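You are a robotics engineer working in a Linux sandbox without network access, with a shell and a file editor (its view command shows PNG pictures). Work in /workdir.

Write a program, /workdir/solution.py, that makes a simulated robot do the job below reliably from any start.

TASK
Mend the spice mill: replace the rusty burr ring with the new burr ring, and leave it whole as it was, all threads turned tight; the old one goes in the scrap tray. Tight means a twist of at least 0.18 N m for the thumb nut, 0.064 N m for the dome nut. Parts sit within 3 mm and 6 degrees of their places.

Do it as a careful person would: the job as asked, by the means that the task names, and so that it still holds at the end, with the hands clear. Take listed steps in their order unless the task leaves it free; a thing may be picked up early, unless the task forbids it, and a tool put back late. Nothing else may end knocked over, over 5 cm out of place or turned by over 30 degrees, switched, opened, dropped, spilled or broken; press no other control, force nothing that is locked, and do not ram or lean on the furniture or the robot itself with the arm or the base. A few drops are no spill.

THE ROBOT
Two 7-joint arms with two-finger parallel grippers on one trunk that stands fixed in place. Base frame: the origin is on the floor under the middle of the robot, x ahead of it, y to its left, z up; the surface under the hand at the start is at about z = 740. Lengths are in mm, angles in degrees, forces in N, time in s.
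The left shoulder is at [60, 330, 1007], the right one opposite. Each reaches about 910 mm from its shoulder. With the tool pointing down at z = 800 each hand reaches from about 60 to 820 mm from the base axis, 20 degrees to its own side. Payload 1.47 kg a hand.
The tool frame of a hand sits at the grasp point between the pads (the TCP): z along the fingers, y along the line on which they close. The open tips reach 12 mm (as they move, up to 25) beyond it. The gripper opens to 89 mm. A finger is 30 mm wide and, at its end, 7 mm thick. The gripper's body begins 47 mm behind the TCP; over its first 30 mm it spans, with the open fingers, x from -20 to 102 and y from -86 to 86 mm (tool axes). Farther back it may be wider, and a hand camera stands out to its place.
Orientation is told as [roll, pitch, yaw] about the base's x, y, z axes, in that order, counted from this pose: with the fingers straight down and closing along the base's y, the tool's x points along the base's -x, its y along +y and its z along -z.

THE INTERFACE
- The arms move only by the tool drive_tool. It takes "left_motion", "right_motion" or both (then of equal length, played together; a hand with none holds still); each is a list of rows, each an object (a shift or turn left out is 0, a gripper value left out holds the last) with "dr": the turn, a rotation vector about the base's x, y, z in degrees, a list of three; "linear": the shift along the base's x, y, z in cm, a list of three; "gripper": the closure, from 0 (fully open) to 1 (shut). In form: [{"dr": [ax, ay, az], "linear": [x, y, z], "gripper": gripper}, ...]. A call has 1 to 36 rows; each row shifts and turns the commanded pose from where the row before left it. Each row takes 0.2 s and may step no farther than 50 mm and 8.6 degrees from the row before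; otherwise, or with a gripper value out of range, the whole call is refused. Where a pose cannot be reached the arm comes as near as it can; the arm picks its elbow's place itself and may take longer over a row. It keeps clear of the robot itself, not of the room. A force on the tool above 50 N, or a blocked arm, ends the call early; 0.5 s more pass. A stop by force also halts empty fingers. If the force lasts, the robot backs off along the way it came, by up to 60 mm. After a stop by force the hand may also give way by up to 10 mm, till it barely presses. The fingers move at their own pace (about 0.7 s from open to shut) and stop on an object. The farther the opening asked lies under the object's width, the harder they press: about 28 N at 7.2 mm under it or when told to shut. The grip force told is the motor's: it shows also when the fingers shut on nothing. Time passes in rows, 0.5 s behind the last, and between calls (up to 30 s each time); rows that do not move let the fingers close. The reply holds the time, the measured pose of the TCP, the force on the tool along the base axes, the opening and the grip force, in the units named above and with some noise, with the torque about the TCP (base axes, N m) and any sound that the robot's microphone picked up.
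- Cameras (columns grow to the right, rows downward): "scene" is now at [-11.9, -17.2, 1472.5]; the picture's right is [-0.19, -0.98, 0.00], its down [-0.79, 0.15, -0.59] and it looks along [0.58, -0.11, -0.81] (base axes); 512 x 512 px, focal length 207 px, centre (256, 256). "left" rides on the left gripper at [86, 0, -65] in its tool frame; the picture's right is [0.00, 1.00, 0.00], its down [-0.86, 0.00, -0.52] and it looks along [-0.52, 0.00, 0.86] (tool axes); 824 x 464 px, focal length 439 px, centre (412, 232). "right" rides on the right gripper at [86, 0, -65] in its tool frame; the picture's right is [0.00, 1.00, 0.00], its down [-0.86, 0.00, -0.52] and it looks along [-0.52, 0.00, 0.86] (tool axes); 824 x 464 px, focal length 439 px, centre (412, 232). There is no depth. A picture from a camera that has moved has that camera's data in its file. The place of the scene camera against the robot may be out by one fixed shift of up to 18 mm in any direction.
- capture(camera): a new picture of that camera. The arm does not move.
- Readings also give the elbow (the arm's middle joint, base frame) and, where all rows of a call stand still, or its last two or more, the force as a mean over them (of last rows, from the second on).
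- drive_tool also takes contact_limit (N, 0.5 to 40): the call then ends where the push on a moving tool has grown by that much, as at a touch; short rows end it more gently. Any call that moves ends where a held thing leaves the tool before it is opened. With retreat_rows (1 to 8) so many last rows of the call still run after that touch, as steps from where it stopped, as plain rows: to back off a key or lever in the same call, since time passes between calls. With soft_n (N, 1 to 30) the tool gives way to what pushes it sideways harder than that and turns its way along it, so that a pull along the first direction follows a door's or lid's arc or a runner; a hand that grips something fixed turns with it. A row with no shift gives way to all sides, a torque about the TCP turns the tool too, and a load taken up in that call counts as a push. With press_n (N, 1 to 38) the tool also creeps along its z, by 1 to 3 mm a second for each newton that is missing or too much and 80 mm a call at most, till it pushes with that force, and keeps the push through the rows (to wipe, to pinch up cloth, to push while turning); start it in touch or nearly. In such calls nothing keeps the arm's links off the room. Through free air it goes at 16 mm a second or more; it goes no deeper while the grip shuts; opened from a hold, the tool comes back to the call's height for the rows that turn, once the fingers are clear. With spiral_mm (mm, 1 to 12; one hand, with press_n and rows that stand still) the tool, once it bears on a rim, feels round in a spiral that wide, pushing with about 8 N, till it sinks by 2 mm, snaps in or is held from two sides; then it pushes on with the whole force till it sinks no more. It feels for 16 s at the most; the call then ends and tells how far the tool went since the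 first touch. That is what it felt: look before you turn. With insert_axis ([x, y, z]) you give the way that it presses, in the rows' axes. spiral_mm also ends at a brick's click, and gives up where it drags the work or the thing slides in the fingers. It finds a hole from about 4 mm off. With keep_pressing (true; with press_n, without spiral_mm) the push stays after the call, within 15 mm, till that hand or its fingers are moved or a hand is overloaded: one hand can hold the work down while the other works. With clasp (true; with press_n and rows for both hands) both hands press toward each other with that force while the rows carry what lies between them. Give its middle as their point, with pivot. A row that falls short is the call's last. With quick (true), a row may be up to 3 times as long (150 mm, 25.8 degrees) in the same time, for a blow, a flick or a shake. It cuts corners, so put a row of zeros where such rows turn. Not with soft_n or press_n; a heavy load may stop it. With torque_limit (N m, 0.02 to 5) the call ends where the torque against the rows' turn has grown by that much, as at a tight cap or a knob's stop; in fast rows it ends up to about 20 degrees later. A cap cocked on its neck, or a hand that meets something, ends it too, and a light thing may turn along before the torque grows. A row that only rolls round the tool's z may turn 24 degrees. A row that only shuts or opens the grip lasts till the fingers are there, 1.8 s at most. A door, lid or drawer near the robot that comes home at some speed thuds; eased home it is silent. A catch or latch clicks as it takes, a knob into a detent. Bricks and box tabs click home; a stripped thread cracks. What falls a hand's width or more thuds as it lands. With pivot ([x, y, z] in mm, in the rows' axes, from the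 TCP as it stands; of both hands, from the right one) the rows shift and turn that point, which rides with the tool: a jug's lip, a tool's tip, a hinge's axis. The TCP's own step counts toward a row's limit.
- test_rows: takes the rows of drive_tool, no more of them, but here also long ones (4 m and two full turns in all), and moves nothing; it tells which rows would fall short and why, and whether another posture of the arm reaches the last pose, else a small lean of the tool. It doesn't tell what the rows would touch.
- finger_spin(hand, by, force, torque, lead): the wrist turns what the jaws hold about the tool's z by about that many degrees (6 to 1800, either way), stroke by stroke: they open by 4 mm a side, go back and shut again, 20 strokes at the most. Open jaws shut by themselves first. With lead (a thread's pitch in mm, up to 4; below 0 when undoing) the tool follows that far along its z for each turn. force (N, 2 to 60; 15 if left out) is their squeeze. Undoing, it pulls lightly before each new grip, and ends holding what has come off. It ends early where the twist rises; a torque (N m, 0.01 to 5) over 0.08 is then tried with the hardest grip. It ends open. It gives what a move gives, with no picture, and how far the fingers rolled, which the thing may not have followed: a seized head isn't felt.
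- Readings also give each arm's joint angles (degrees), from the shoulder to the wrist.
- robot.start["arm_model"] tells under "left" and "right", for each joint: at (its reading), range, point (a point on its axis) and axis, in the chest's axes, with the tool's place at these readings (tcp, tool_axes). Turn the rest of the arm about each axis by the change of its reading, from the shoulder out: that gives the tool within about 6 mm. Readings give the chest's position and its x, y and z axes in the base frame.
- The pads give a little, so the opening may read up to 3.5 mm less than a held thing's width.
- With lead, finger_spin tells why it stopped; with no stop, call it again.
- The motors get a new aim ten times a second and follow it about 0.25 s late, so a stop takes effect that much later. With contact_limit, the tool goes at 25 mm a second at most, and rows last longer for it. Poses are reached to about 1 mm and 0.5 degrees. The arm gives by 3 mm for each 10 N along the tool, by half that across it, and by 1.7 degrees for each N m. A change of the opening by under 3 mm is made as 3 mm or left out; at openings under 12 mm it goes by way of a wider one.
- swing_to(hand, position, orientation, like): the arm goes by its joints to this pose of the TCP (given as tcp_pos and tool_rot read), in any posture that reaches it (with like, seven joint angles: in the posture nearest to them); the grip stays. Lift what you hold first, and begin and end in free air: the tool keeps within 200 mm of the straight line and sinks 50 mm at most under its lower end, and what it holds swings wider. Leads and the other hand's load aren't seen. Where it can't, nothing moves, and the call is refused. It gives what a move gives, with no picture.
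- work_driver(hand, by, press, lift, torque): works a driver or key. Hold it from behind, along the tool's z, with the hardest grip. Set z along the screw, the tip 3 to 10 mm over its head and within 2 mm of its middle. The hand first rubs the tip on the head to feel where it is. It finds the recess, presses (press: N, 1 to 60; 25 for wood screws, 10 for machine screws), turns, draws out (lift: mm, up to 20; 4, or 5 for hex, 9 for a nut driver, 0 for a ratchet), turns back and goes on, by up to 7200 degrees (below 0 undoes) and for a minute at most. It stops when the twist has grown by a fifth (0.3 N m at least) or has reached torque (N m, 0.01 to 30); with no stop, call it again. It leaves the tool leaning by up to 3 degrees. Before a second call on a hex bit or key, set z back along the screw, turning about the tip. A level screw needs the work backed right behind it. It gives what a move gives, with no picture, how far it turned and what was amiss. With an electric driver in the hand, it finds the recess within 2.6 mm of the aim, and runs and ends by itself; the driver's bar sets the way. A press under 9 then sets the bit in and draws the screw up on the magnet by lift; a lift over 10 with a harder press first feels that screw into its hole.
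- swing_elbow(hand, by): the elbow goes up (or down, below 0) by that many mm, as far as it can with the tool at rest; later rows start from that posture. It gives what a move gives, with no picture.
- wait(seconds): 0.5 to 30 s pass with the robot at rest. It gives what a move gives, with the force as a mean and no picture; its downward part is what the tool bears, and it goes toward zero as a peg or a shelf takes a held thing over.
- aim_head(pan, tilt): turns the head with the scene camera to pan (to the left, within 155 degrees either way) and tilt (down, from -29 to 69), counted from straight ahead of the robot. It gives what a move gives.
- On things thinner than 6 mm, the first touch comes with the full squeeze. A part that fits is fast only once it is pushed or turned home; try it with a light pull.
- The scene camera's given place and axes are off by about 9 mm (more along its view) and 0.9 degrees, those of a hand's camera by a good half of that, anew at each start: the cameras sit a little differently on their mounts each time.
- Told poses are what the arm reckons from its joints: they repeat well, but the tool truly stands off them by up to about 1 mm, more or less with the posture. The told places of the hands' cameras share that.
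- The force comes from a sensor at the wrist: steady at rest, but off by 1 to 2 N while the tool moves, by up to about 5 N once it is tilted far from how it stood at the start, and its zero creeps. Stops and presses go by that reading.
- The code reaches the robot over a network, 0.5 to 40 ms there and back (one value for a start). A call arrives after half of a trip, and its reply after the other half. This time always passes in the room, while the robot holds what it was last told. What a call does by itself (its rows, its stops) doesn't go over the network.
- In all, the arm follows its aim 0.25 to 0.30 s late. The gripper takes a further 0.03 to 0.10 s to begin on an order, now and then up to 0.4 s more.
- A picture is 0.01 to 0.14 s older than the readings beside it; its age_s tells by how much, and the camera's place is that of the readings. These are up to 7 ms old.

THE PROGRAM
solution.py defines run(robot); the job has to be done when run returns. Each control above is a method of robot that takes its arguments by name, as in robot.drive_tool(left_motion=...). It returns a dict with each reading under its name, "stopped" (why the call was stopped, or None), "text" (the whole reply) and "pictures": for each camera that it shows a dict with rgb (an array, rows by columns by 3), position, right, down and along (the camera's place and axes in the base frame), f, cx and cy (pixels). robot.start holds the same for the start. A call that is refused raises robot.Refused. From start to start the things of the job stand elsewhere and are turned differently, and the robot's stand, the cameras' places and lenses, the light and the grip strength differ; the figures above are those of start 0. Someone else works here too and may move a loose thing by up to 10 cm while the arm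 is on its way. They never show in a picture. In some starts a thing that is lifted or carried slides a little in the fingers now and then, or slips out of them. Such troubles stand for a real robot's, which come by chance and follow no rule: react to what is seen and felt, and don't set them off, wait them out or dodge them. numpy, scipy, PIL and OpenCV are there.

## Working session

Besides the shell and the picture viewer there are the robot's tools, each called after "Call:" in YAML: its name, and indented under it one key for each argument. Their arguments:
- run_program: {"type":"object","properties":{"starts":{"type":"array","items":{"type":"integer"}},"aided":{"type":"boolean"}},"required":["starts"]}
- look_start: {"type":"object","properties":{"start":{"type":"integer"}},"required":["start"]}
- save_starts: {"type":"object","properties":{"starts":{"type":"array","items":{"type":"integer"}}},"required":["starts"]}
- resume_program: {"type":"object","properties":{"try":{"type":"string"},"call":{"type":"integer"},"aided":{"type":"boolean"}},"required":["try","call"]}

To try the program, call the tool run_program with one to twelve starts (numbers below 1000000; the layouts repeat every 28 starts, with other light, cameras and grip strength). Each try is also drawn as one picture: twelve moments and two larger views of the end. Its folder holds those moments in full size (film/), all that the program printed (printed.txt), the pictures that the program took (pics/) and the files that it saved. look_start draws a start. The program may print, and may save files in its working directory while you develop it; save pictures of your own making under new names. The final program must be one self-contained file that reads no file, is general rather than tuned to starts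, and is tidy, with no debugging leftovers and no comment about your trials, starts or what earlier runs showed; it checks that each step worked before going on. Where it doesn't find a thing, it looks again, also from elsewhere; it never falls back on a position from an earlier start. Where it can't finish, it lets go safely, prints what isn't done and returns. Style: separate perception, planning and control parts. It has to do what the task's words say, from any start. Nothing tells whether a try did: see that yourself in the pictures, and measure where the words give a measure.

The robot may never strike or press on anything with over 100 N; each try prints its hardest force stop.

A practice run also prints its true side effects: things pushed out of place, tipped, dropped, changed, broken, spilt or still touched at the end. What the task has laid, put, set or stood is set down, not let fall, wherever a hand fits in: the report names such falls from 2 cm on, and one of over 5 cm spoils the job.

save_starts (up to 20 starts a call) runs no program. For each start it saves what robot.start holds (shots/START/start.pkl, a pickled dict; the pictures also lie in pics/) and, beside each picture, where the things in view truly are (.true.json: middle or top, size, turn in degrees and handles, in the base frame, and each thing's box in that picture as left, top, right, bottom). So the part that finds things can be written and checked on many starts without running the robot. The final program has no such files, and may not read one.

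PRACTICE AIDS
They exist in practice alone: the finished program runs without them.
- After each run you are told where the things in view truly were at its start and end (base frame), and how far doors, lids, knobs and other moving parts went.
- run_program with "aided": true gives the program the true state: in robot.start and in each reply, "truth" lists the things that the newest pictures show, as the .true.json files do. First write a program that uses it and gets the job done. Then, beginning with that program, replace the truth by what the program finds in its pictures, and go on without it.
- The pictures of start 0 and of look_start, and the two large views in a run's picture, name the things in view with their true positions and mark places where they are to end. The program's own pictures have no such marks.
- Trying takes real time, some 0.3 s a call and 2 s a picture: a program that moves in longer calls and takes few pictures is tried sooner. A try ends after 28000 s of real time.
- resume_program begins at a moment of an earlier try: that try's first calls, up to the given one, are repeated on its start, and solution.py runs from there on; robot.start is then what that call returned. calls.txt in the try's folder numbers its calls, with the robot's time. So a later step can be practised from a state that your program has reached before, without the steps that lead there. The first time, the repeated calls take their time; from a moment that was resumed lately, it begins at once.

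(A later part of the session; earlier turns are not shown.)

View /workdir/dev/m0.png

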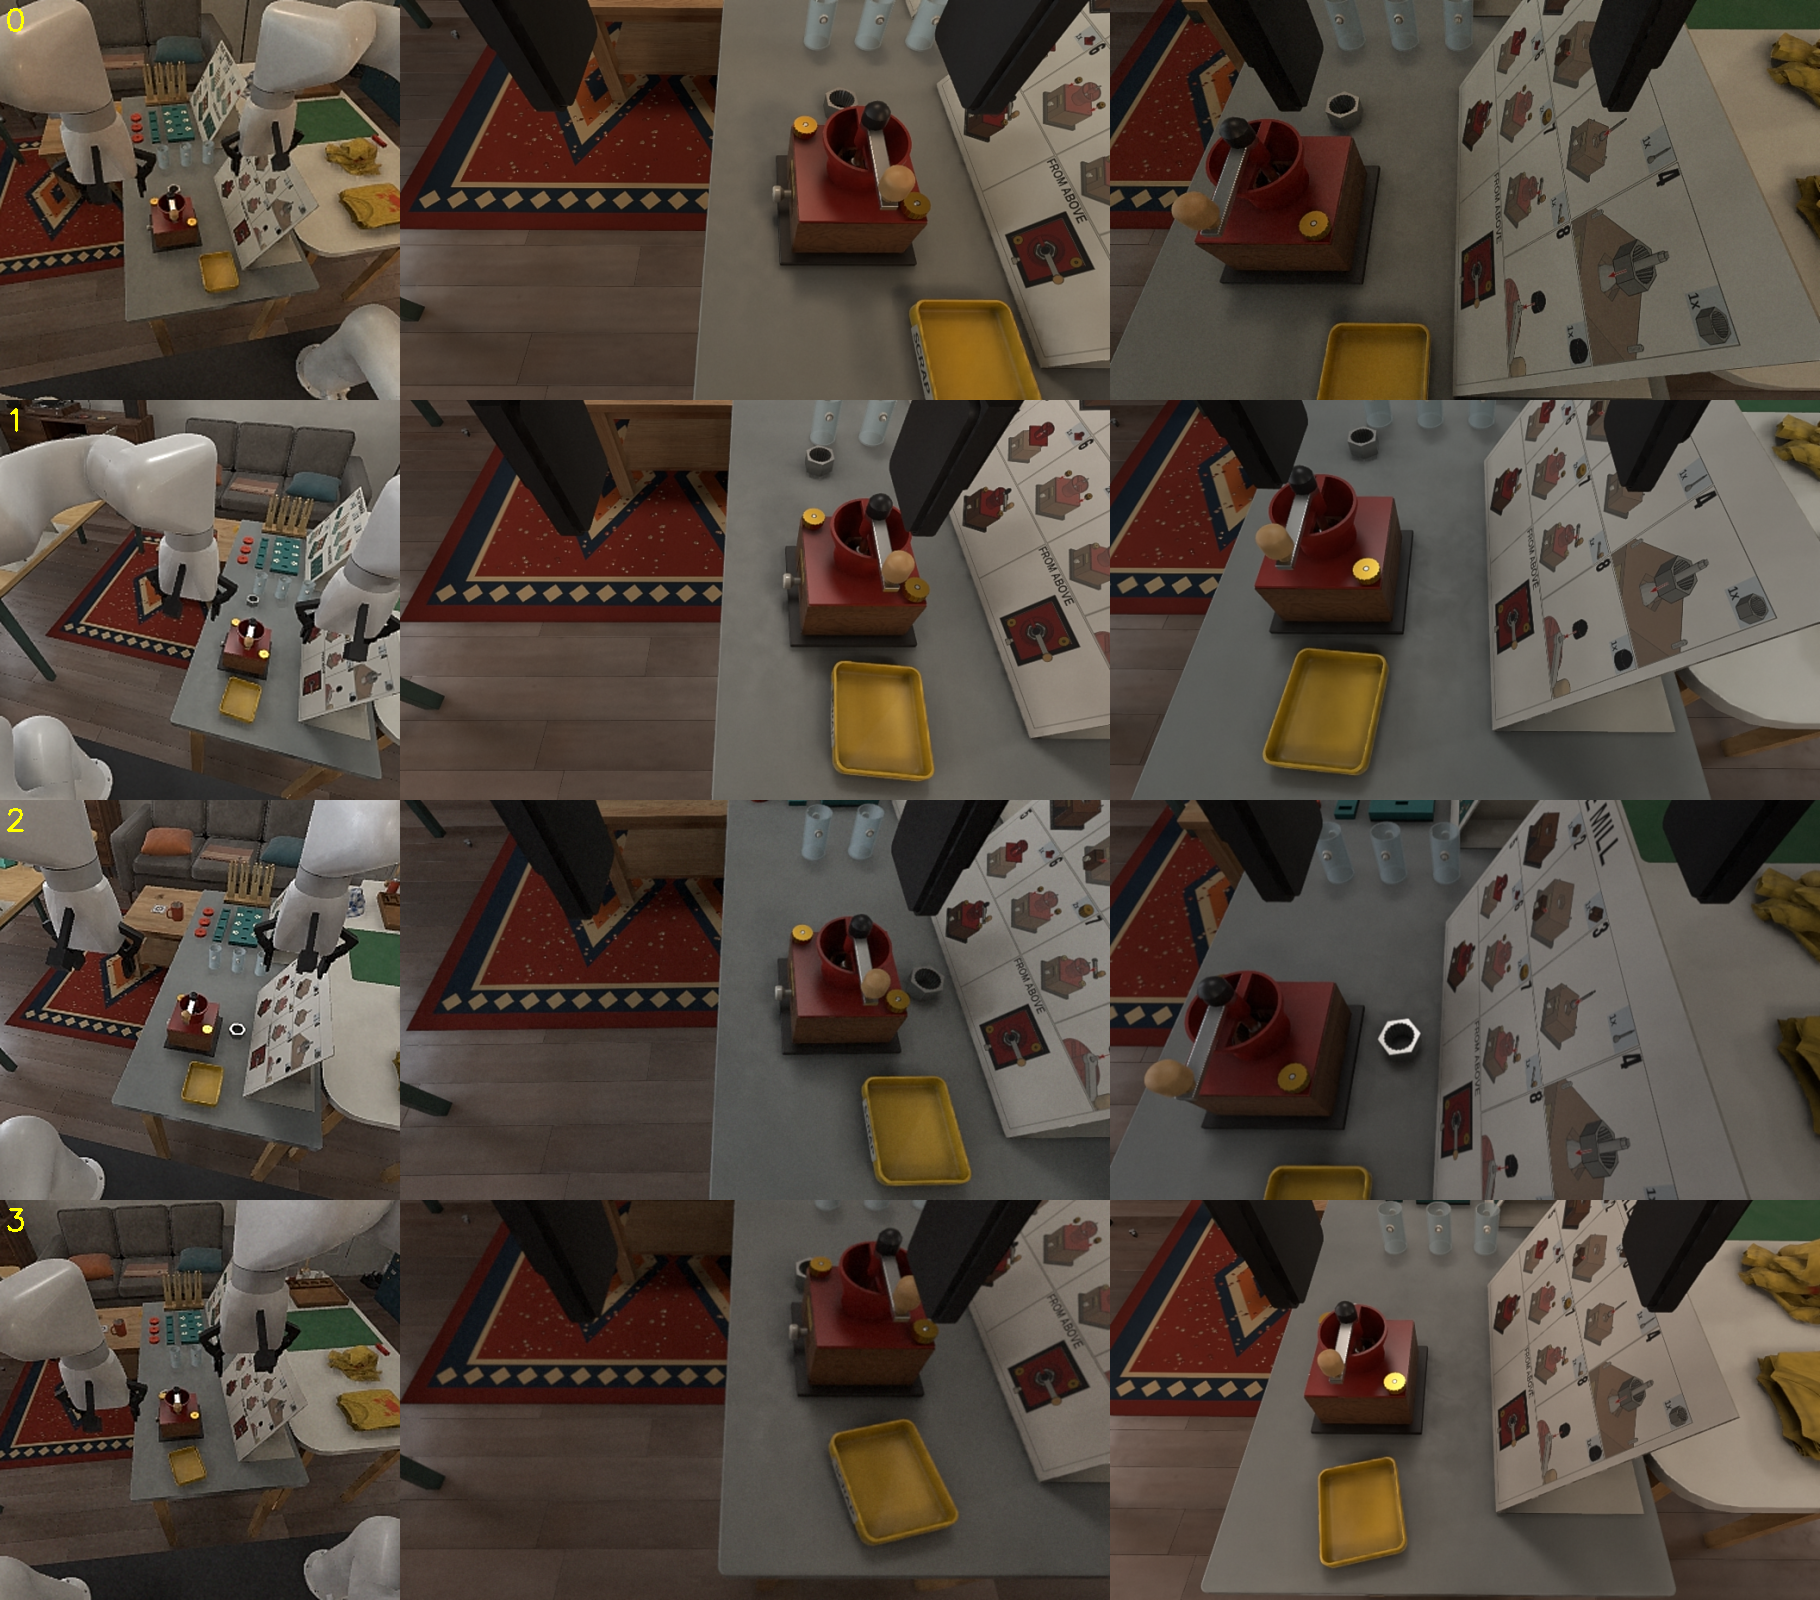

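```bash
cd /workdir; cat > dev/base.py <<'E'
import numpy as np, pickle, cv2
from scipy.spatial.transform import Rotation as Rot
R0=np.diag([-1.,1.,-1.])
def rot_of(rpy): return Rot.from_euler('xyz',rpy,degrees=True).as_matrix()@R0
class Arm:
    def __init__(s,robot,hand='left'):
        s.r=robot; s.h=hand; s.last=robot.start; s.n=0
        s.p=np.array(s.last[hand+'_tcp_pos'],float); s.rpy=np.array(s.last[hand+'_tool_rot'],float)
        if s.rpy[2]<-45: s.rpy[2]+=360
    def get(s,k): return np.array(s.last[s.h+'_'+k],float)
    def log(s,tag=''):
        print(tag,'t',s.last['time'],'p',s.get('tcp_pos'),'r',s.get('tool_rot'),'F',s.get('contact_force'),'T',s.get('torque'),'gap',s.get('finger_gap'),s.get('grip_force'),'j7',s.get('joint angles')[-1],s.last['stopped'])
    def drive(s,rows,**k):
        s.last=s.r.drive_tool(**{s.h+'_motion':rows},**k); return s.last
    def sync(s):
        s.p=s.get('tcp_pos'); r=s.get('tool_rot'); r[2]+=360*round((s.rpy[2]-r[2])/360); s.rpy=r
    def go(s,p=None,rpy=None,step=40,grip=None,astep=8,**k):
        s.sync()
        p=s.p if p is None else np.array(p,float); rpy=s.rpy if rpy is None else np.array(rpy,float)
        n=int(max(1,np.ceil(np.linalg.norm(p-s.p)/step),np.ceil(np.linalg.norm(rpy-s.rpy)/astep)))
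        rows=[]
        for i in range(n):
            a=rot_of(s.rpy+(rpy-s.rpy)*i/n); b=rot_of(s.rpy+(rpy-s.rpy)*(i+1)/n)
            row={'linear':((p-s.p)/n/10).tolist(),'dr':Rot.from_matrix(b@a.T).as_rotvec(degrees=True).tolist()}
            if grip is not None: row['gripper']=grip
            rows.append(row)
        for i in range(0,n,36):
            s.drive(rows[i:i+36],**k)
            if s.last['stopped']: break
        s.rpy=rpy; s.sync(); s.log('go')
        return s.last
    def grip(s,g): s.drive([{'gripper':g}]); s.log('grip')
    def snap(s,name,cam=None):
        cam=cam or s.h
        r=s.r.capture(camera=cam); s.last=r; p=r['pictures'][cam]
        pickle.dump(r,open(f'{name}.pkl','wb'))
        return p
def things(reply):
    t=reply['truth']
    t=t['things'] if isinstance(t,dict) else t
    return t
E
cat > dev/e1.py <<'E'
def run(robot):
    print(robot.start['truth'] if isinstance(robot.start['truth'],dict) else type(robot.start['truth']))
    a=Arm(robot); b=Arm(robot,'right')
    m=np.array([555,-30,0.])
    b.go([300,-450,1150])
    print(b.last['text'], b.last.keys(), b.last['pictures'].keys())
    a.go(m+[0,-20,1100],[0,0,270]); a.snap('l1')
    print(a.last['text'])
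    a.go(m+[110,-130,1020],[-15,0,270]); a.snap('l2')
    a.go(m+[-70,-130,1020],[-15,0,270]); a.snap('l3')
    a.go(m+[0,0,1020],[0,0,270]); a.snap('l4')
    for y in (180,90,0):
        a.go(m+[0,0,980],[0,0,y]); a.snap('m%d'%y)
E
cat dev/base.py dev/e1.py > solution.py
```

```text
(no output)
```

Call:
run_program:
  starts: [0]
  aided: true

```text
start 0: the program crashed; ended at 10 s after 3 calls; force stops 0; side effects: none; picture: runs/003_start0/film.png
truly, at the start (base frame, mm): spice drawer middle [555.0, -5.0, 771.0], turned -180.0 degrees; burr spindle middle [555.0, -30.0, 861.0], turned -180.0 degrees; new burr ring middle [728.0, -49.0, 753.0], turned -87.0 degrees; hopper middle [555.0, -30.0, 858.0], turned -180.0 degrees; crank handle middle [513.0, -30.0, 912.0], turned -180.0 degrees; thumb nut middle [607.0, 22.0, 833.0], turned -180.0 degrees; thumb nut middle [503.0, -82.0, 833.0], turned -180.0 degrees; dome nut middle [555.0, -30.0, 911.0], turned -180.0 degrees; rusty burr ring middle [555.0, -30.0, 823.0], turned -180.0 degrees; scrap tray top [369.0, -139.0, 744.0], turned 180.0 degrees; mill leaflet middle [575.0, -308.0, 873.0], turned -180.0 degrees; scrap tray middle [369.0, -139.0, 753.0], turned 180.0 degrees; spice mill box middle [555.0, -30.0, 790.0], turned -180.0 degrees
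truly, at the end (base frame, mm): burr spindle middle [555.0, -30.0, 861.0], turned -180.0 degrees; new burr ring middle [728.0, -49.0, 753.0], turned -87.0 degrees; hopper middle [555.0, -30.0, 858.0], turned -180.0 degrees; crank handle middle [513.0, -30.0, 912.0], turned -180.0 degrees; thumb nut middle [503.0, -82.0, 833.0], turned -180.0 degrees; dome nut middle [555.0, -30.0, 911.0], turned -180.0 degrees; rusty burr ring middle [555.0, -30.0, 823.0], turned -180.0 degrees; scrap tray top [369.0, -139.0, 744.0], turned 180.0 degrees; spice mill box middle [555.0, -30.0, 790.0], turned -180.0 degrees; mill leaflet middle [575.0, -308.0, 873.0], turned -180.0 degrees; scrap tray middle [369.0, -139.0, 753.0], turned 180.0 degrees
<class 'list'>
go t 2.8 p [ 301.1 -449.5 1150. ] r [-0.1  0.   0.2] F [ 0.  -0.1 -0.1] T [ 0.01  0.   -0.01] gap 88.8 0.1 j7 -149.6 None
time: 2.8
left_tcp_pos: [383.7, 79.5, 1108.7]
left_tool_rot: [0.0, 0.0, 0.1]
left_contact_force: [-0.2, -0.2, 0.0]
left_torque: [0.03, -0.02, 0.0]
left_finger_gap: 88.8
left_grip_force: 0.1
left_joint angles: [35.9, -12.9, 1.6, 107.3, 0.3, 85.6, -142.5]
left_elbow: [47.8, 337.1, 1304.1]
right_tcp_pos: [301.1, -449.5, 1150.0]
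right_tool_rot: [-0.1, 0.0, 0.2]
right_contact_force: [0.0, -0.1, -0.1]
right_torque: [0.01, 0.0, -0.01]
right_finger_gap: 88.8
right_grip_force: 0.1
right_joint angles: [68.1, -67.5, -34.0, 114.1, -38.1, 123.0, -149.6]
right_elbow: [-7.0, -577.0, 1159.0]
right joints allow a turn about the tool's z of: [360.0, -60.0]
chest position: [-0.1, 0.1, 1007.1]
chest axes: [[1.0, 0.0, 0.0], [0.0, 1.0, 0.0], [0.0, 0.0, 1.0]]
head pan, tilt: [-10.8, 53.7] dict_keys(['stopped', 'text', 'time', 'left_tcp_pos', 'left_tool_rot', 'left_contact_force', 'left_torque', 'left_finger_gap', 'left_grip_force', 'left_joint angles', 'left_elbow', 'right_tcp_pos', 'right_tool_rot', 'right_contact_force', 'right_torque', 'right_finger_gap', 'right_grip_force', 'right_joint angles', 'right_elbow', "right joints allow a turn about the tool's z of", 'chest position', 'chest axes', 'head pan, tilt', 'truth', 'pictures']) dict_keys([])
go t 10.2 p [ 553.5  -49.6 1098.4] r [ -0.1  -0.1 -90. ] F [-0.1 -0.2 -0.2] T [ 0.02 -0.02  0.  ] gap 88.8 0.1 j7 125.7 None
taken
Traceback (most recent call last):
  File "solution.py", line 50, in run
    a.go(m+[110,-130,1020],[-15,0,270]); a.snap('l2')
    ~~~~^^^^^^^^^^^^^^^^^^^^^^^^^^^^^^^
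  File "solution.py", line 18, in go
    s.sync()
    ~~~~~~^^
  File "solution.py", line 16, in sync
    s.p=s.get('tcp_pos'); r=s.get('tool_rot'); r[2]+=360*round((s.rpy[2]-r[2])/360); s.rpy=r
        ~~~~~^^^^^^^^^^^
  File "solution.py", line 10, in get
    def get(s,k): return np.array(s.last[s.h+'_'+k],float)
                                  ~~~~~~^^^^^^^^^^^
KeyError: 'left_tcp_pos'
```

```bash
cd /workdir; python3 - <<'E'
s=open('dev/base.py').read()
s=s.replace("r=s.r.capture(camera=cam); s.last=r; p=r['pictures'][cam]","r=s.r.capture(camera=cam); p=r['pictures'][cam]; s.truth=r.get('truth'); r=dict(r); r['state']={k:v for k,v in s.last.items() if k!='pictures'}")
open('dev/base.py','w').write(s)
E
cat dev/base.py dev/e1.py > solution.py
```

```text
(no output)
```

Call:
run_program:
  starts: [0]
  aided: true

```text
start 0: the program ran to its end; ended at 24 s after 15 calls; force stops 0; side effects: none; picture: runs/004_start0/film.png
truly, at the start (base frame, mm): spice drawer middle [555.0, -5.0, 771.0], turned -180.0 degrees; burr spindle middle [555.0, -30.0, 861.0], turned -180.0 degrees; new burr ring middle [728.0, -49.0, 753.0], turned -87.0 degrees; hopper middle [555.0, -30.0, 858.0], turned -180.0 degrees; crank handle middle [513.0, -30.0, 912.0], turned -180.0 degrees; thumb nut middle [607.0, 22.0, 833.0], turned -180.0 degrees; thumb nut middle [503.0, -82.0, 833.0], turned -180.0 degrees; dome nut middle [555.0, -30.0, 911.0], turned -180.0 degrees; rusty burr ring middle [555.0, -30.0, 823.0], turned -180.0 degrees; scrap tray top [369.0, -139.0, 744.0], turned 180.0 degrees; mill leaflet middle [575.0, -308.0, 873.0], turned -180.0 degrees; scrap tray middle [369.0, -139.0, 753.0], turned 180.0 degrees; spice mill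 box middle [555.0, -30.0, 790.0], turned -180.0 degrees
truly, at the end (base frame, mm): spice drawer middle [555.0, -5.0, 771.0], turned -180.0 degrees; burr spindle middle [555.0, -30.0, 861.0], turned -180.0 degrees; new burr ring middle [728.0, -49.0, 753.0], turned -87.0 degrees; hopper middle [555.0, -30.0, 858.0], turned -180.0 degrees; crank handle middle [513.0, -30.0, 912.0], turned -180.0 degrees; thumb nut middle [607.0, 22.0, 833.0], turned -180.0 degrees; thumb nut middle [503.0, -82.0, 833.0], turned -180.0 degrees; dome nut middle [555.0, -30.0, 911.0], turned -180.0 degrees; rusty burr ring middle [555.0, -30.0, 823.0], turned -180.0 degrees; scrap tray top [369.0, -139.0, 744.0], turned 180.0 degrees; spice mill box middle [555.0, -30.0, 790.0], turned -180.0 degrees; mill leaflet middle [575.0, -308.0, 873.0], turned -180.0 degrees; scrap tray middle [369.0, -139.0, 753.0], turned 180.0 degrees; treat beaker middle [895.0, -30.0, 782.0], turned -180.0 degrees; treat beaker middle [895.0, -120.0, 782.0], turned -180.0 degrees; treat beaker middle [895.0, -210.0, 782.0], turned -180.0 degrees
e: [-0.2, 0.0, 0.0]
right_torque: [0.01, -0.03, -0.01]
right_finger_gap: 88.8
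right_grip_force: 0.1
right_joint angles: [68.1, -67.5, -33.9, 114.1, -38.1, 123.0, -149.6]
right_elbow: [-8.0, -577.0, 1159.0]
right joints allow a turn about the tool's z of: [360.0, -60.0]
chest position: [-0.1, 0.1, 1007.1]
chest axes: [[1.0, 0.0, 0.0], [0.0, 1.0, 0.0], [0.0, 0.0, 1.0]]
head pan, tilt: [-10.8, 53.7] dict_keys(['stopped', 'text', 'time', 'left_tcp_pos', 'left_tool_rot', 'left_contact_force', 'left_torque', 'left_finger_gap', 'left_grip_force', 'left_joint angles', 'left_elbow', 'right_tcp_pos', 'right_tool_rot', 'right_contact_force', 'right_torque', 'right_finger_gap', 'right_grip_force', 'right_joint angles', 'right_elbow', "right joints allow a turn about the tool's z of", 'chest position', 'chest axes', 'head pan, tilt', 'truth', 'pictures']) dict_keys([])
go t 10.2 p [ 553.5  -50.1 1098.3] r [ -0.1  -0.2 -89.9] F [ 0.  -0.1  0. ] T [0. 0. 0.] gap 88.8 0.1 j7 125.8 None
time: 10.2
left_tcp_pos: [553.5, -50.1, 1098.3]
left_tool_rot: [-0.1, -0.2, -89.9]
left_contact_force: [0.0, -0.1, 0.0]
left_torque: [0.0, 0.0, 0.0]
left_finger_gap: 88.8
left_grip_force: 0.1
left_joint angles: [40.9, 39.9, -8.2, 38.3, 5.6, 102.0, 125.8]
left_elbow: [236.9, 186.9, 1197.9]
right_tcp_pos: [300.7, -449.8, 1150.0]
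right_tool_rot: [-0.1, 0.0, 0.2]
right_contact_force: [-0.1, -0.1, 0.0]
right_torque: [0.02, -0.02, -0.01]
right_finger_gap: 88.8
right_grip_force: 0.0
right_joint angles: [68.1, -67.6, -33.9, 114.1, -38.1, 123.0, -149.6]
right_elbow: [-8.0, -577.0, 1159.0]
left joints allow a turn about the tool's z of: [310.0, -50.0]
chest position: [-0.1, 0.1, 1007.1]
chest axes: [[1.0, 0.0, 0.0], [0.0, 1.0, 0.0], [0.0, 0.0, 1.0]]
head pan, tilt: [-10.8, 53.7]
go t 11.0 p [ 558.1  -54.5 1094.9] r [ -0.7   0.  -89.8] F [-0.1 -0.1 -0.1] T [ 0.02 -0.01  0.  ] gap 88.8 0.0 j7 126.3 None
go t 11.8 p [ 550.3  -63.7 1086.7] r [ -1.9  -0.1 -90. ] F [ 0.5 -0.2 -0.4] T [0.02 0.09 0.01] gap 88.8 0.0 j7 127.1 None
go t 13.8 p [ 555.5  -30.9 1021.9] r [ -0.1  -0.1 -90.3] F [-0.2  0.   0.1] T [ 0.   -0.02 -0.01] gap 88.8 0.0 j7 125.1 None
go t 17.6 p [554.8 -28.4 978.6] r [   0.     0.2 -179.8] F [-0.1 -0.2  0. ] T [ 0.03 -0.02  0.  ] gap 88.8 0.1 j7 39.3 None
go t 21.3 p [555.2 -30.  979.2] r [ 0.1  0.  90. ] F [-0.2 -0.3  0.1] T [ 0.03 -0.03 -0.01] gap 88.8 0.1 j7 -46.9 None
go t 24.3 p [555.2 -30.5 980.7] r [-0.2 -0.2 -0.2] F [-0.3 -0.3 -0.1] T [ 0.03 -0.04  0.  ] gap 88.8 0.2 j7 -132.3 None
```

```bash
cd /workdir; ls runs/004_start0 runs/004_start0/*; cat runs/004_start0/calls.txt; ls
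```

```text
runs/004_start0/calls.txt
runs/004_start0/film.png
runs/004_start0/l1.pkl
runs/004_start0/l2.pkl
runs/004_start0/l3.pkl
runs/004_start0/l4.pkl
runs/004_start0/m0.pkl
runs/004_start0/m180.pkl
runs/004_start0/m90.pkl
runs/004_start0/printed.txt
runs/004_start0/solution.py

runs/004_start0:
calls.txt
film
film.png
l1.pkl
l2.pkl
l3.pkl
l4.pkl
m0.pkl
m180.pkl
m90.pkl
pics
printed.txt
solution.py

runs/004_start0/film:
00_0s.png
01_0s.png
02_10s.png
03_10s.png
04_10s.png
05_18s.png
06_18s.png
07_24s.png
08_24s.png
09_24s.png
10_24s.png
11_24s.png

runs/004_start0/pics:
000_left.json
000_left.png
000_right.json
000_right.png
000_scene.json
000_scene.png
004_left.json
004_left.png
006_left.json
006_left.png
008_left.json
008_left.png
010_left.json
010_left.png
013_left.json
013_left.png
015_left.json
015_left.png
018_left.json
018_left.png
1 2.8 s drive_tool
2 10.2 s drive_tool
3 10.2 s capture
4 11.0 s drive_tool
5 11.0 s capture
6 11.8 s drive_tool
7 11.8 s capture
8 13.8 s drive_tool
9 13.8 s capture
10 17.6 s drive_tool
11 17.6 s capture
12 21.3 s drive_tool
13 21.3 s capture
14 24.3 s drive_tool
15 24.3 s capture
dev
pics
runs
shots
solution.py
start0
```

```bash
cd /workdir; cat > dev/show.py <<'E'
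import sys,pickle,cv2,numpy as np
# usage: show.py out scale file...
def load(f):
    r=pickle.load(open(f,'rb')); p=list(r['pictures'].values())[0]; return p
if __name__=='__main__':
    out=sys.argv[1]; sc=float(sys.argv[2]); ims=[]
    for f in sys.argv[3:]:
        im=load(f)['rgb'][::-1,::-1]
        im=(255*(im/255.)**0.7).astype(np.uint8)
        im=cv2.resize(im,None,fx=sc,fy=sc,interpolation=cv2.INTER_CUBIC)
        cv2.putText(im,f.split('/')[-1],(5,20),0,0.6,(255,255,0),1); ims.append(im)
    c=1 if sc>1.2 else 2
    while len(ims)%c: ims.append(np.zeros_like(ims[0]))
    cv2.imwrite(out,np.vstack([np.hstack(ims[i:i+c]) for i in range(0,len(ims),c)])[:,:,::-1])
E
python3 dev/show.py dev/v.png 2 runs/004_start0/l1.pkl runs/004_start0/l4.pkl; python3 dev/show.py dev/v2.png 2 runs/004_start0/m{0,90}.pkl
```

```text
(no output)
```

View /workdir/dev/v.png

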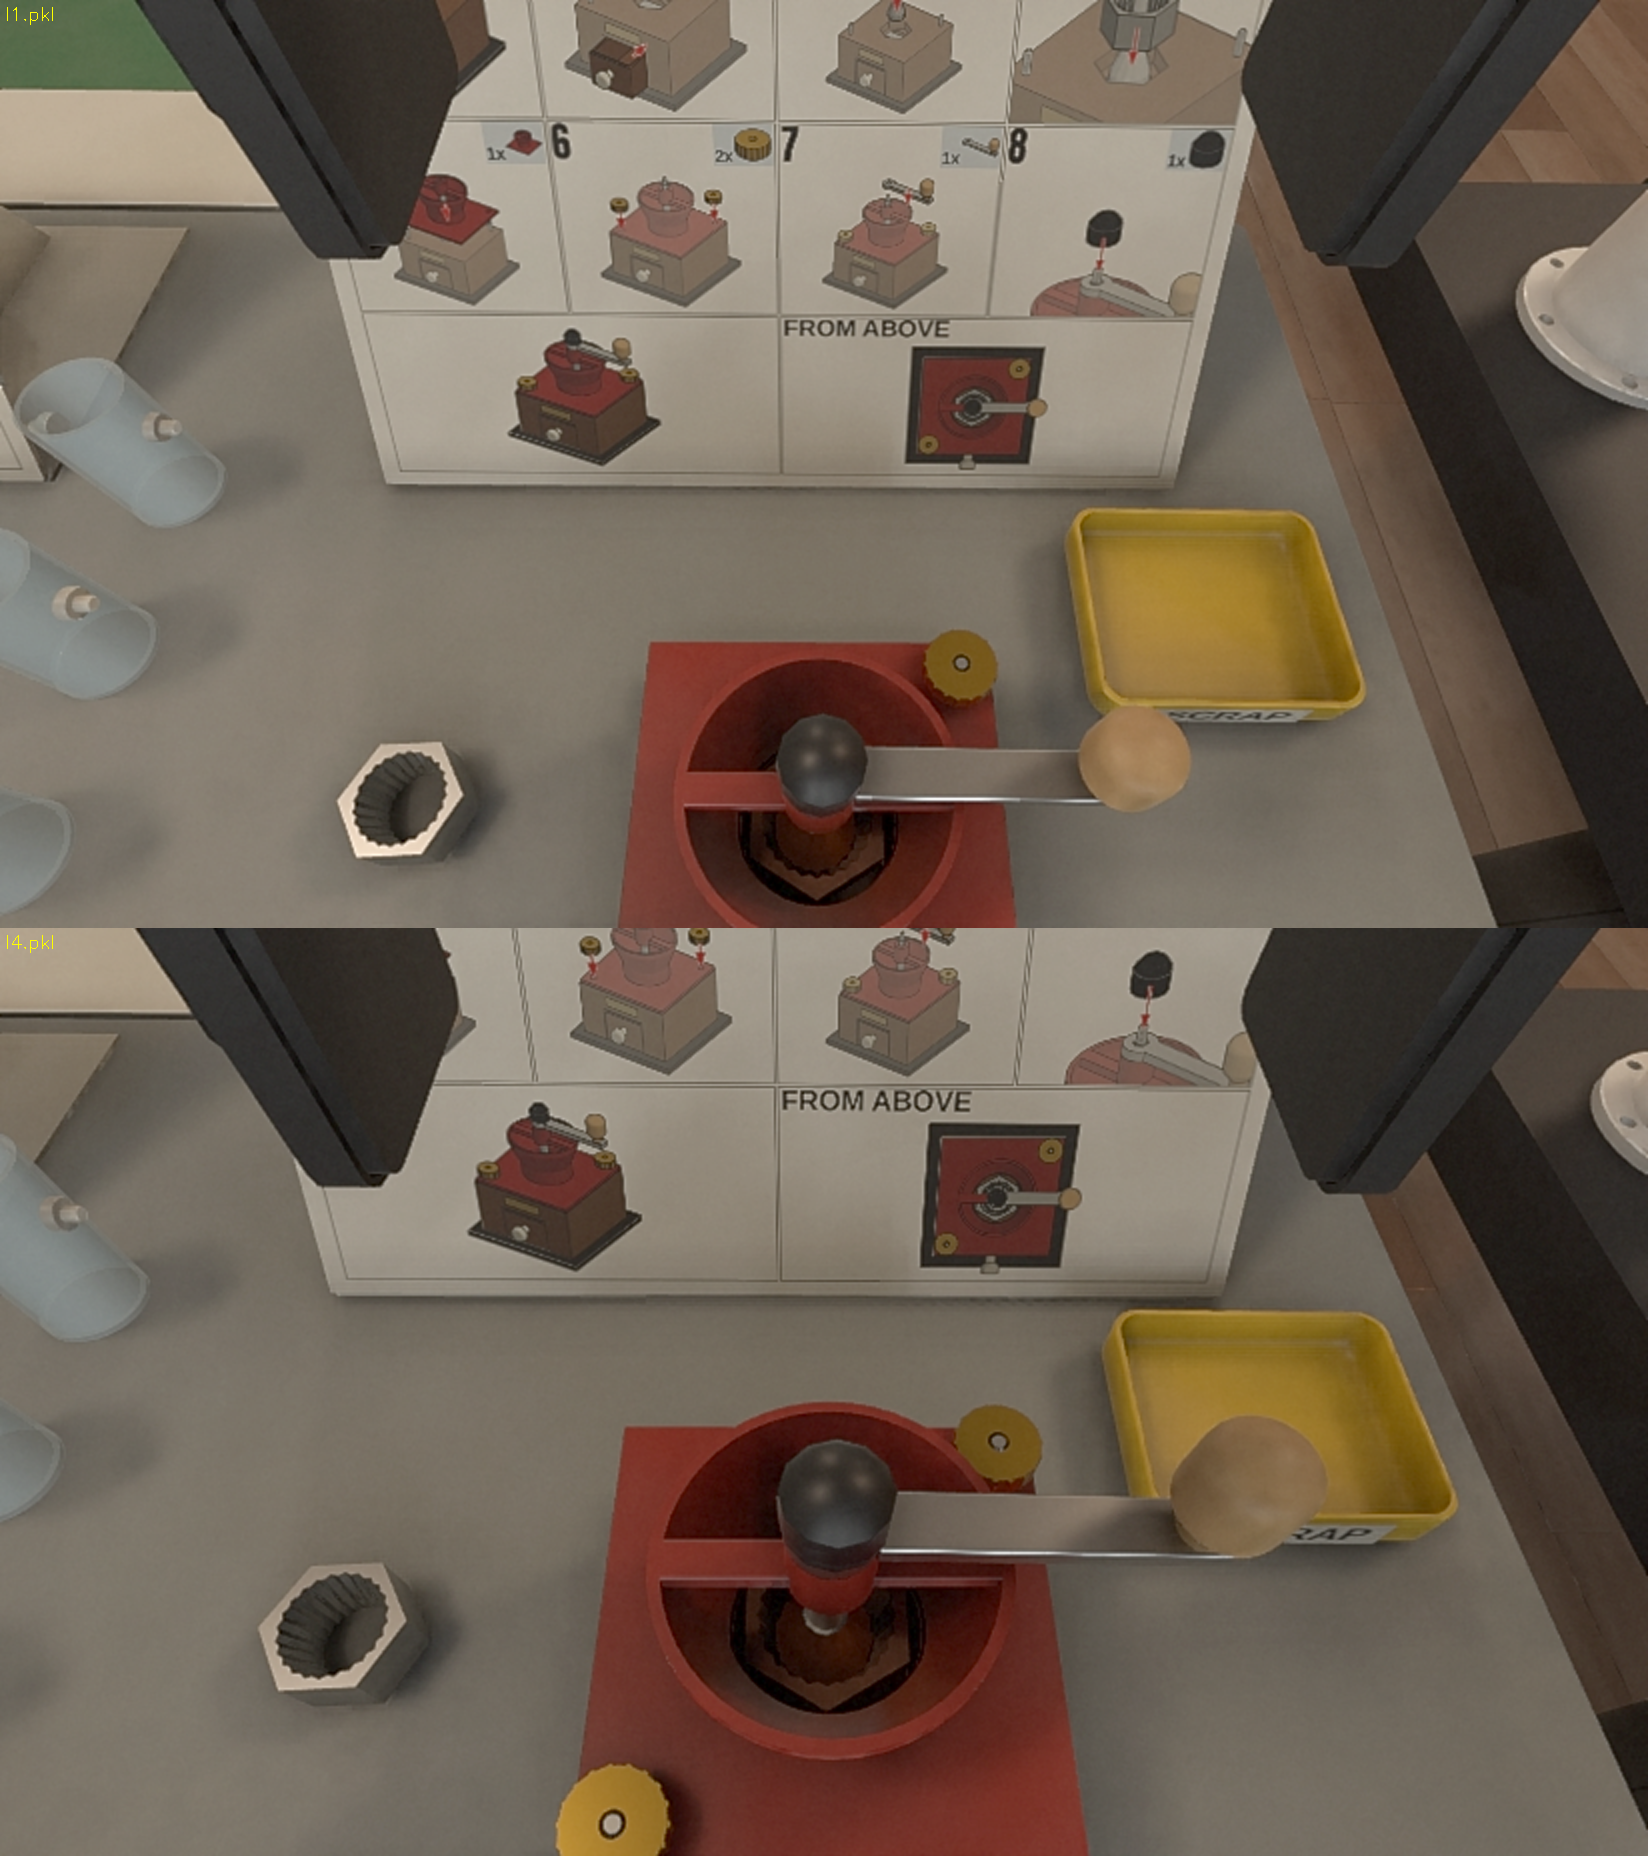

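View /workdir/dev/v2.png

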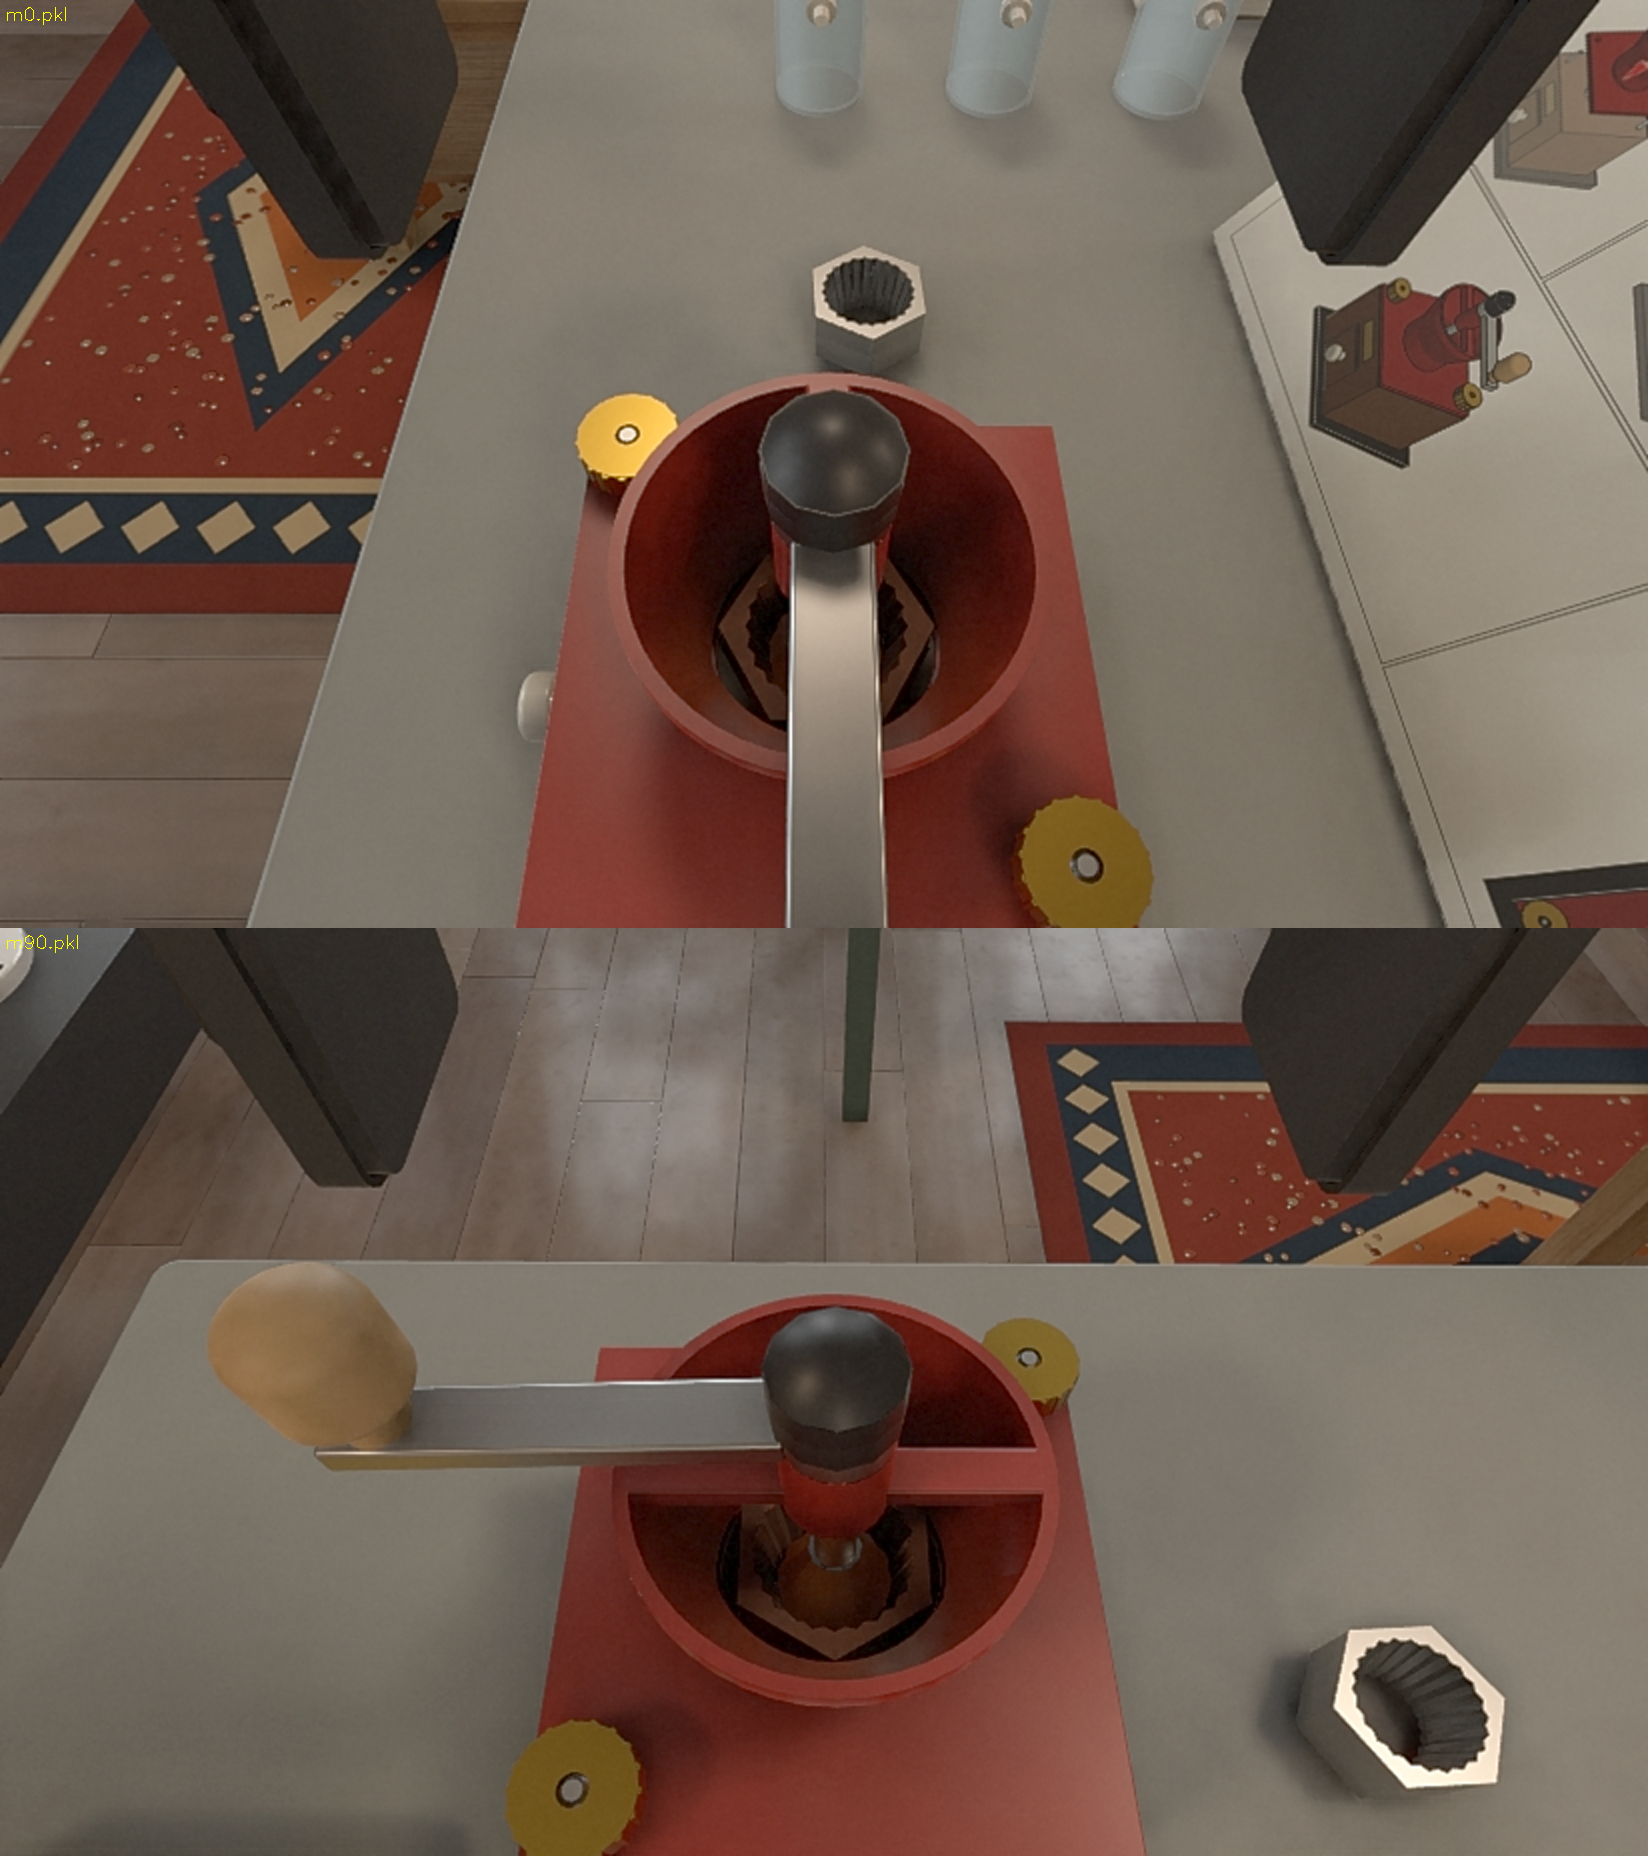

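```bash
cd /workdir; cat >> dev/base.py <<'E'
def tr(reply,names=None):
    for t in things(reply):
        if 'centre' in t and (names is None or any(n in t['name'] for n in names)): print('     ',t['name'],t['centre'],'yaw',t['yaw'],'tilt',t['tilt'],t['foot_top_z'])
def extra(r):
    return [l for l in r['text'].split('\n') if not l.startswith(('left_','right_','chest','head','time','left joints','right joints'))]
E
cat > dev/e2.py <<'E'
def run(robot):
    a=Arm(robot); b=Arm(robot,'right')
    m=np.array([555,-30,0.])
    b.go([300,-450,1150])
    a.go([380,40,800],[0,0,90])
    for g in (0,0.25,0.45,0.6,0.72,0.85,1.0):
        a.go([380,40,775],grip=g); a.grip(g)
        a.go([380,40,745],contact_limit=3,step=1); print(extra(a.last))
        a.last=robot.wait(seconds=0.5); a.log('touch')
    a.go([380,40,1000],grip=0.5)
    a.go(m+[0,0,1000],[0,0,90]); a.snap('a')
    a.go(m+[0,0,928]); a.snap('b')
    a.grip(0.8); a.snap('c'); tr({'truth':a.truth})
    a.last=robot.finger_spin(hand='left',by=-180,lead=-1.0); a.log('spin'); print(extra(a.last)); a.snap('d'); tr({'truth':a.truth})
E
cat dev/base.py dev/e2.py > solution.py
```

```text
(no output)
```

Call:
run_program:
  starts: [0]
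  aided: true

```text
start 0: the program ran to its end; ended at 69 s after 39 calls; force stops 0; side effects: none; picture: runs/005_start0/film.png
truly, at the start (base frame, mm): spice drawer middle [555.0, -5.0, 771.0], turned -180.0 degrees; burr spindle middle [555.0, -30.0, 861.0], turned -180.0 degrees; new burr ring middle [728.0, -49.0, 753.0], turned -87.0 degrees; hopper middle [555.0, -30.0, 858.0], turned -180.0 degrees; crank handle middle [513.0, -30.0, 912.0], turned -180.0 degrees; thumb nut middle [607.0, 22.0, 833.0], turned -180.0 degrees; thumb nut middle [503.0, -82.0, 833.0], turned -180.0 degrees; dome nut middle [555.0, -30.0, 911.0], turned -180.0 degrees; rusty burr ring middle [555.0, -30.0, 823.0], turned -180.0 degrees; scrap tray top [369.0, -139.0, 744.0], turned 180.0 degrees; mill leaflet middle [575.0, -308.0, 873.0], turned -180.0 degrees; scrap tray middle [369.0, -139.0, 753.0], turned 180.0 degrees; spice mill box middle [555.0, -30.0, 790.0], turned -180.0 degrees
truly, at the end (base frame, mm): burr spindle middle [555.0, -29.0, 861.0], turned 0.0 degrees; new burr ring middle [728.0, -49.0, 753.0], turned -87.0 degrees; hopper middle [555.0, -30.0, 858.0], turned -180.0 degrees; crank handle middle [597.0, -32.0, 912.0], turned -3.0 degrees; thumb nut middle [607.0, 22.0, 833.0], turned -180.0 degrees; thumb nut middle [503.0, -82.0, 833.0], turned -180.0 degrees; dome nut middle [556.0, -30.0, 911.0], turned 0.0 degrees; rusty burr ring middle [555.0, -30.0, 823.0], turned -180.0 degrees; scrap tray top [369.0, -139.0, 744.0], turned 180.0 degrees; spice mill box middle [555.0, -30.0, 790.0], turned -180.0 degrees; scrap tray middle [369.0, -139.0, 753.0], turned 180.0 degrees; mill leaflet middle [575.0, -308.0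, 873.0], turned -180.0 degrees; treat beaker middle [895.0, -120.0, 782.0], turned -180.0 degrees; treat beaker middle [895.0, -210.0, 782.0], turned -180.0 degrees
-0.1  0.3] T [ 0.   -0.07  0.  ] gap 44.8 0.0 j7 -51.5 None
go t 56.0 p [555.1 -30.3 928. ] r [ 0.  0. 90.] F [ 0.  -0.3  0.1] T [0.04 0.   0.  ] gap 44.8 0.0 j7 -50.9 None
grip t 57.5 p [554.3 -29.9 928.2] r [ 0.  0. 90.] F [-0.3 -0.1  1.9] T [ 0.04 -0.02  0.  ] gap 24.0 19.0 j7 -50.9 None
      burr spindle [555.0, -30.0, 861.0] yaw -180.0 tilt 1 [810.0, 913.0]
      new burr ring [728.0, -49.0, 753.0] yaw -87.0 tilt 0 [740.0, 766.0]
      hopper [555.0, -30.0, 858.0] yaw -180.0 tilt 0 [822.0, 894.0]
      crank handle [512.0, -30.0, 912.0] yaw 180.0 tilt 3 [889.0, 935.0]
      thumb nut [607.0, 22.0, 833.0] yaw -180.0 tilt 0 [826.0, 840.0]
      thumb nut [503.0, -82.0, 833.0] yaw -180.0 tilt 0 [826.0, 840.0]
      dome nut [554.0, -30.0, 911.0] yaw -180.0 tilt 1 [901.0, 921.0]
      rusty burr ring [555.0, -30.0, 823.0] yaw -180.0 tilt 0 [810.0, 836.0]
      spice mill box [555.0, -30.0, 790.0] yaw -180.0 tilt 0 [740.0, 840.0]
      scrap tray [369.0, -139.0, 753.0] yaw 180.0 tilt 0 [740.0, 766.0]
      mill leaflet [575.0, -308.0, 873.0] yaw -180.0 tilt 0 [740.0, 1005.0]
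      treat beaker [895.0, -30.0, 782.0] yaw -180.0 tilt 0 [740.0, 824.0]
      treat beaker [895.0, -120.0, 782.0] yaw -180.0 tilt 0 [740.0, 824.0]
      treat beaker [895.0, -210.0, 782.0] yaw -180.0 tilt 0 [740.0, 824.0]
spin t 68.7 p [555.3 -28.7 928.5] r [  0.3   0.  -90. ] F [-0.3 -0.3 -0.3] T [ 0.04 -0.05  0.  ] gap 36.0 0.2 j7 120.3 None
['fingers rolled: -180.0', 'strokes: 2']
      burr spindle [555.0, -29.0, 861.0] yaw 0.0 tilt 1 [810.0, 913.0]
      new burr ring [728.0, -49.0, 753.0] yaw -87.0 tilt 0 [740.0, 766.0]
      hopper [555.0, -30.0, 858.0] yaw -180.0 tilt 0 [822.0, 894.0]
      crank handle [597.0, -32.0, 912.0] yaw -3.0 tilt 3 [889.0, 935.0]
      thumb nut [607.0, 22.0, 833.0] yaw -180.0 tilt 0 [826.0, 840.0]
      thumb nut [503.0, -82.0, 833.0] yaw -180.0 tilt 0 [826.0, 840.0]
      dome nut [556.0, -30.0, 911.0] yaw 0.0 tilt 1 [901.0, 921.0]
      rusty burr ring [555.0, -30.0, 823.0] yaw -180.0 tilt 0 [810.0, 836.0]
      spice mill box [555.0, -30.0, 790.0] yaw -180.0 tilt 0 [740.0, 840.0]
      scrap tray [369.0, -139.0, 753.0] yaw 180.0 tilt 0 [740.0, 766.0]
      mill leaflet [575.0, -308.0, 873.0] yaw -180.0 tilt 0 [740.0, 1005.0]
      treat beaker [895.0, -30.0, 782.0] yaw -180.0 tilt 0 [740.0, 824.0]
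      treat beaker [895.0, -120.0, 782.0] yaw -180.0 tilt 0 [740.0, 824.0]
      treat beaker [895.0, -210.0, 782.0] yaw -180.0 tilt 0 [740.0, 824.0]
```

```bash
cd /workdir; grep -E "touch|^\[" runs/005_start0/printed.txt; cat runs/005_start0/calls.txt | tail -12; python3 dev/show.py dev/v.png 1 runs/005_start0/{a,b,c,d}.pkl
```

```text
["stopped in row 26 (left hand): the force on the tool changed by as much as was asked; the commanded pose now lies on the row's line, as far along as the tool got"]
touch t 13.9 p [380.2  39.7 752.2] r [ 0.   0.  89.9] F [-0.1 -0.1  0.2] T [ 0.01 -0.02  0.  ] gap 88.8 0.1 j7 -43.9 None
["stopped in row 18 (left hand): the force on the tool changed by as much as was asked; the commanded pose now lies on the row's line, as far along as the tool got"]
touch t 21.1 p [379.9  40.2 759.4] r [ 0.   0.  89.9] F [ 0.  -0.2  0.4] T [ 0.03 -0.03  0.  ] gap 66.9 0.0 j7 -44.1 None
["stopped in row 15 (left hand): the force on the tool changed by as much as was asked; the commanded pose now lies on the row's line, as far along as the tool got"]
touch t 27.6 p [379.7  39.3 763.2] r [ 0.   0.  89.9] F [-0.3  0.   0. ] T [ 0.01 -0.03  0.  ] gap 48.8 0.1 j7 -44.1 None
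["stopped in row 12 (left hand): the force on the tool changed by as much as was asked; the commanded pose now lies on the row's line, as far along as the tool got"]
touch t 33.7 p [380.2  40.  764.5] r [ 0.   0.  89.9] F [-0.5 -0.2 -0.2] T [ 0.02 -0.07  0.  ] gap 36.0 0.0 j7 -44.3 None
["stopped in row 12 (left hand): the force on the tool changed by as much as was asked; the commanded pose now lies on the row's line, as far along as the tool got"]
touch t 39.7 p [380.2  40.7 765.1] r [ 0.   0.  89.9] F [-0.4 -0.2  0.1] T [ 0.03 -0.05  0.01] gap 24.8 0.0 j7 -44.4 None
["stopped in row 12 (left hand): the force on the tool changed by as much as was asked; the commanded pose now lies on the row's line, as far along as the tool got"]
touch t 45.6 p [380.   39.2 765.4] r [ 0.1 -0.1 90. ] F [-0.4  0.1  0. ] T [-0.02 -0.05  0.01] gap 13.6 0.0 j7 -44.1 None
["stopped in row 12 (left hand): the force on the tool changed by as much as was asked; the commanded pose now lies on the row's line, as far along as the tool got"]
touch t 51.7 p [380.   40.  764.3] r [ 0.1 -0.1 89.9] F [-0.4 -0.1  0. ] T [ 0.01 -0.06  0.  ] gap 0.0 22.3 j7 -44.1 None
['fingers rolled: -180.0', 'strokes: 2']
28 47.7 s drive_tool
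29 50.7 s drive_tool
30 51.7 s wait
31 53.4 s drive_tool
32 55.0 s drive_tool
33 55.0 s capture
34 56.0 s drive_tool
35 56.0 s capture
36 57.5 s drive_tool
37 57.5 s capture
38 68.7 s finger_spin
39 68.7 s capture
```

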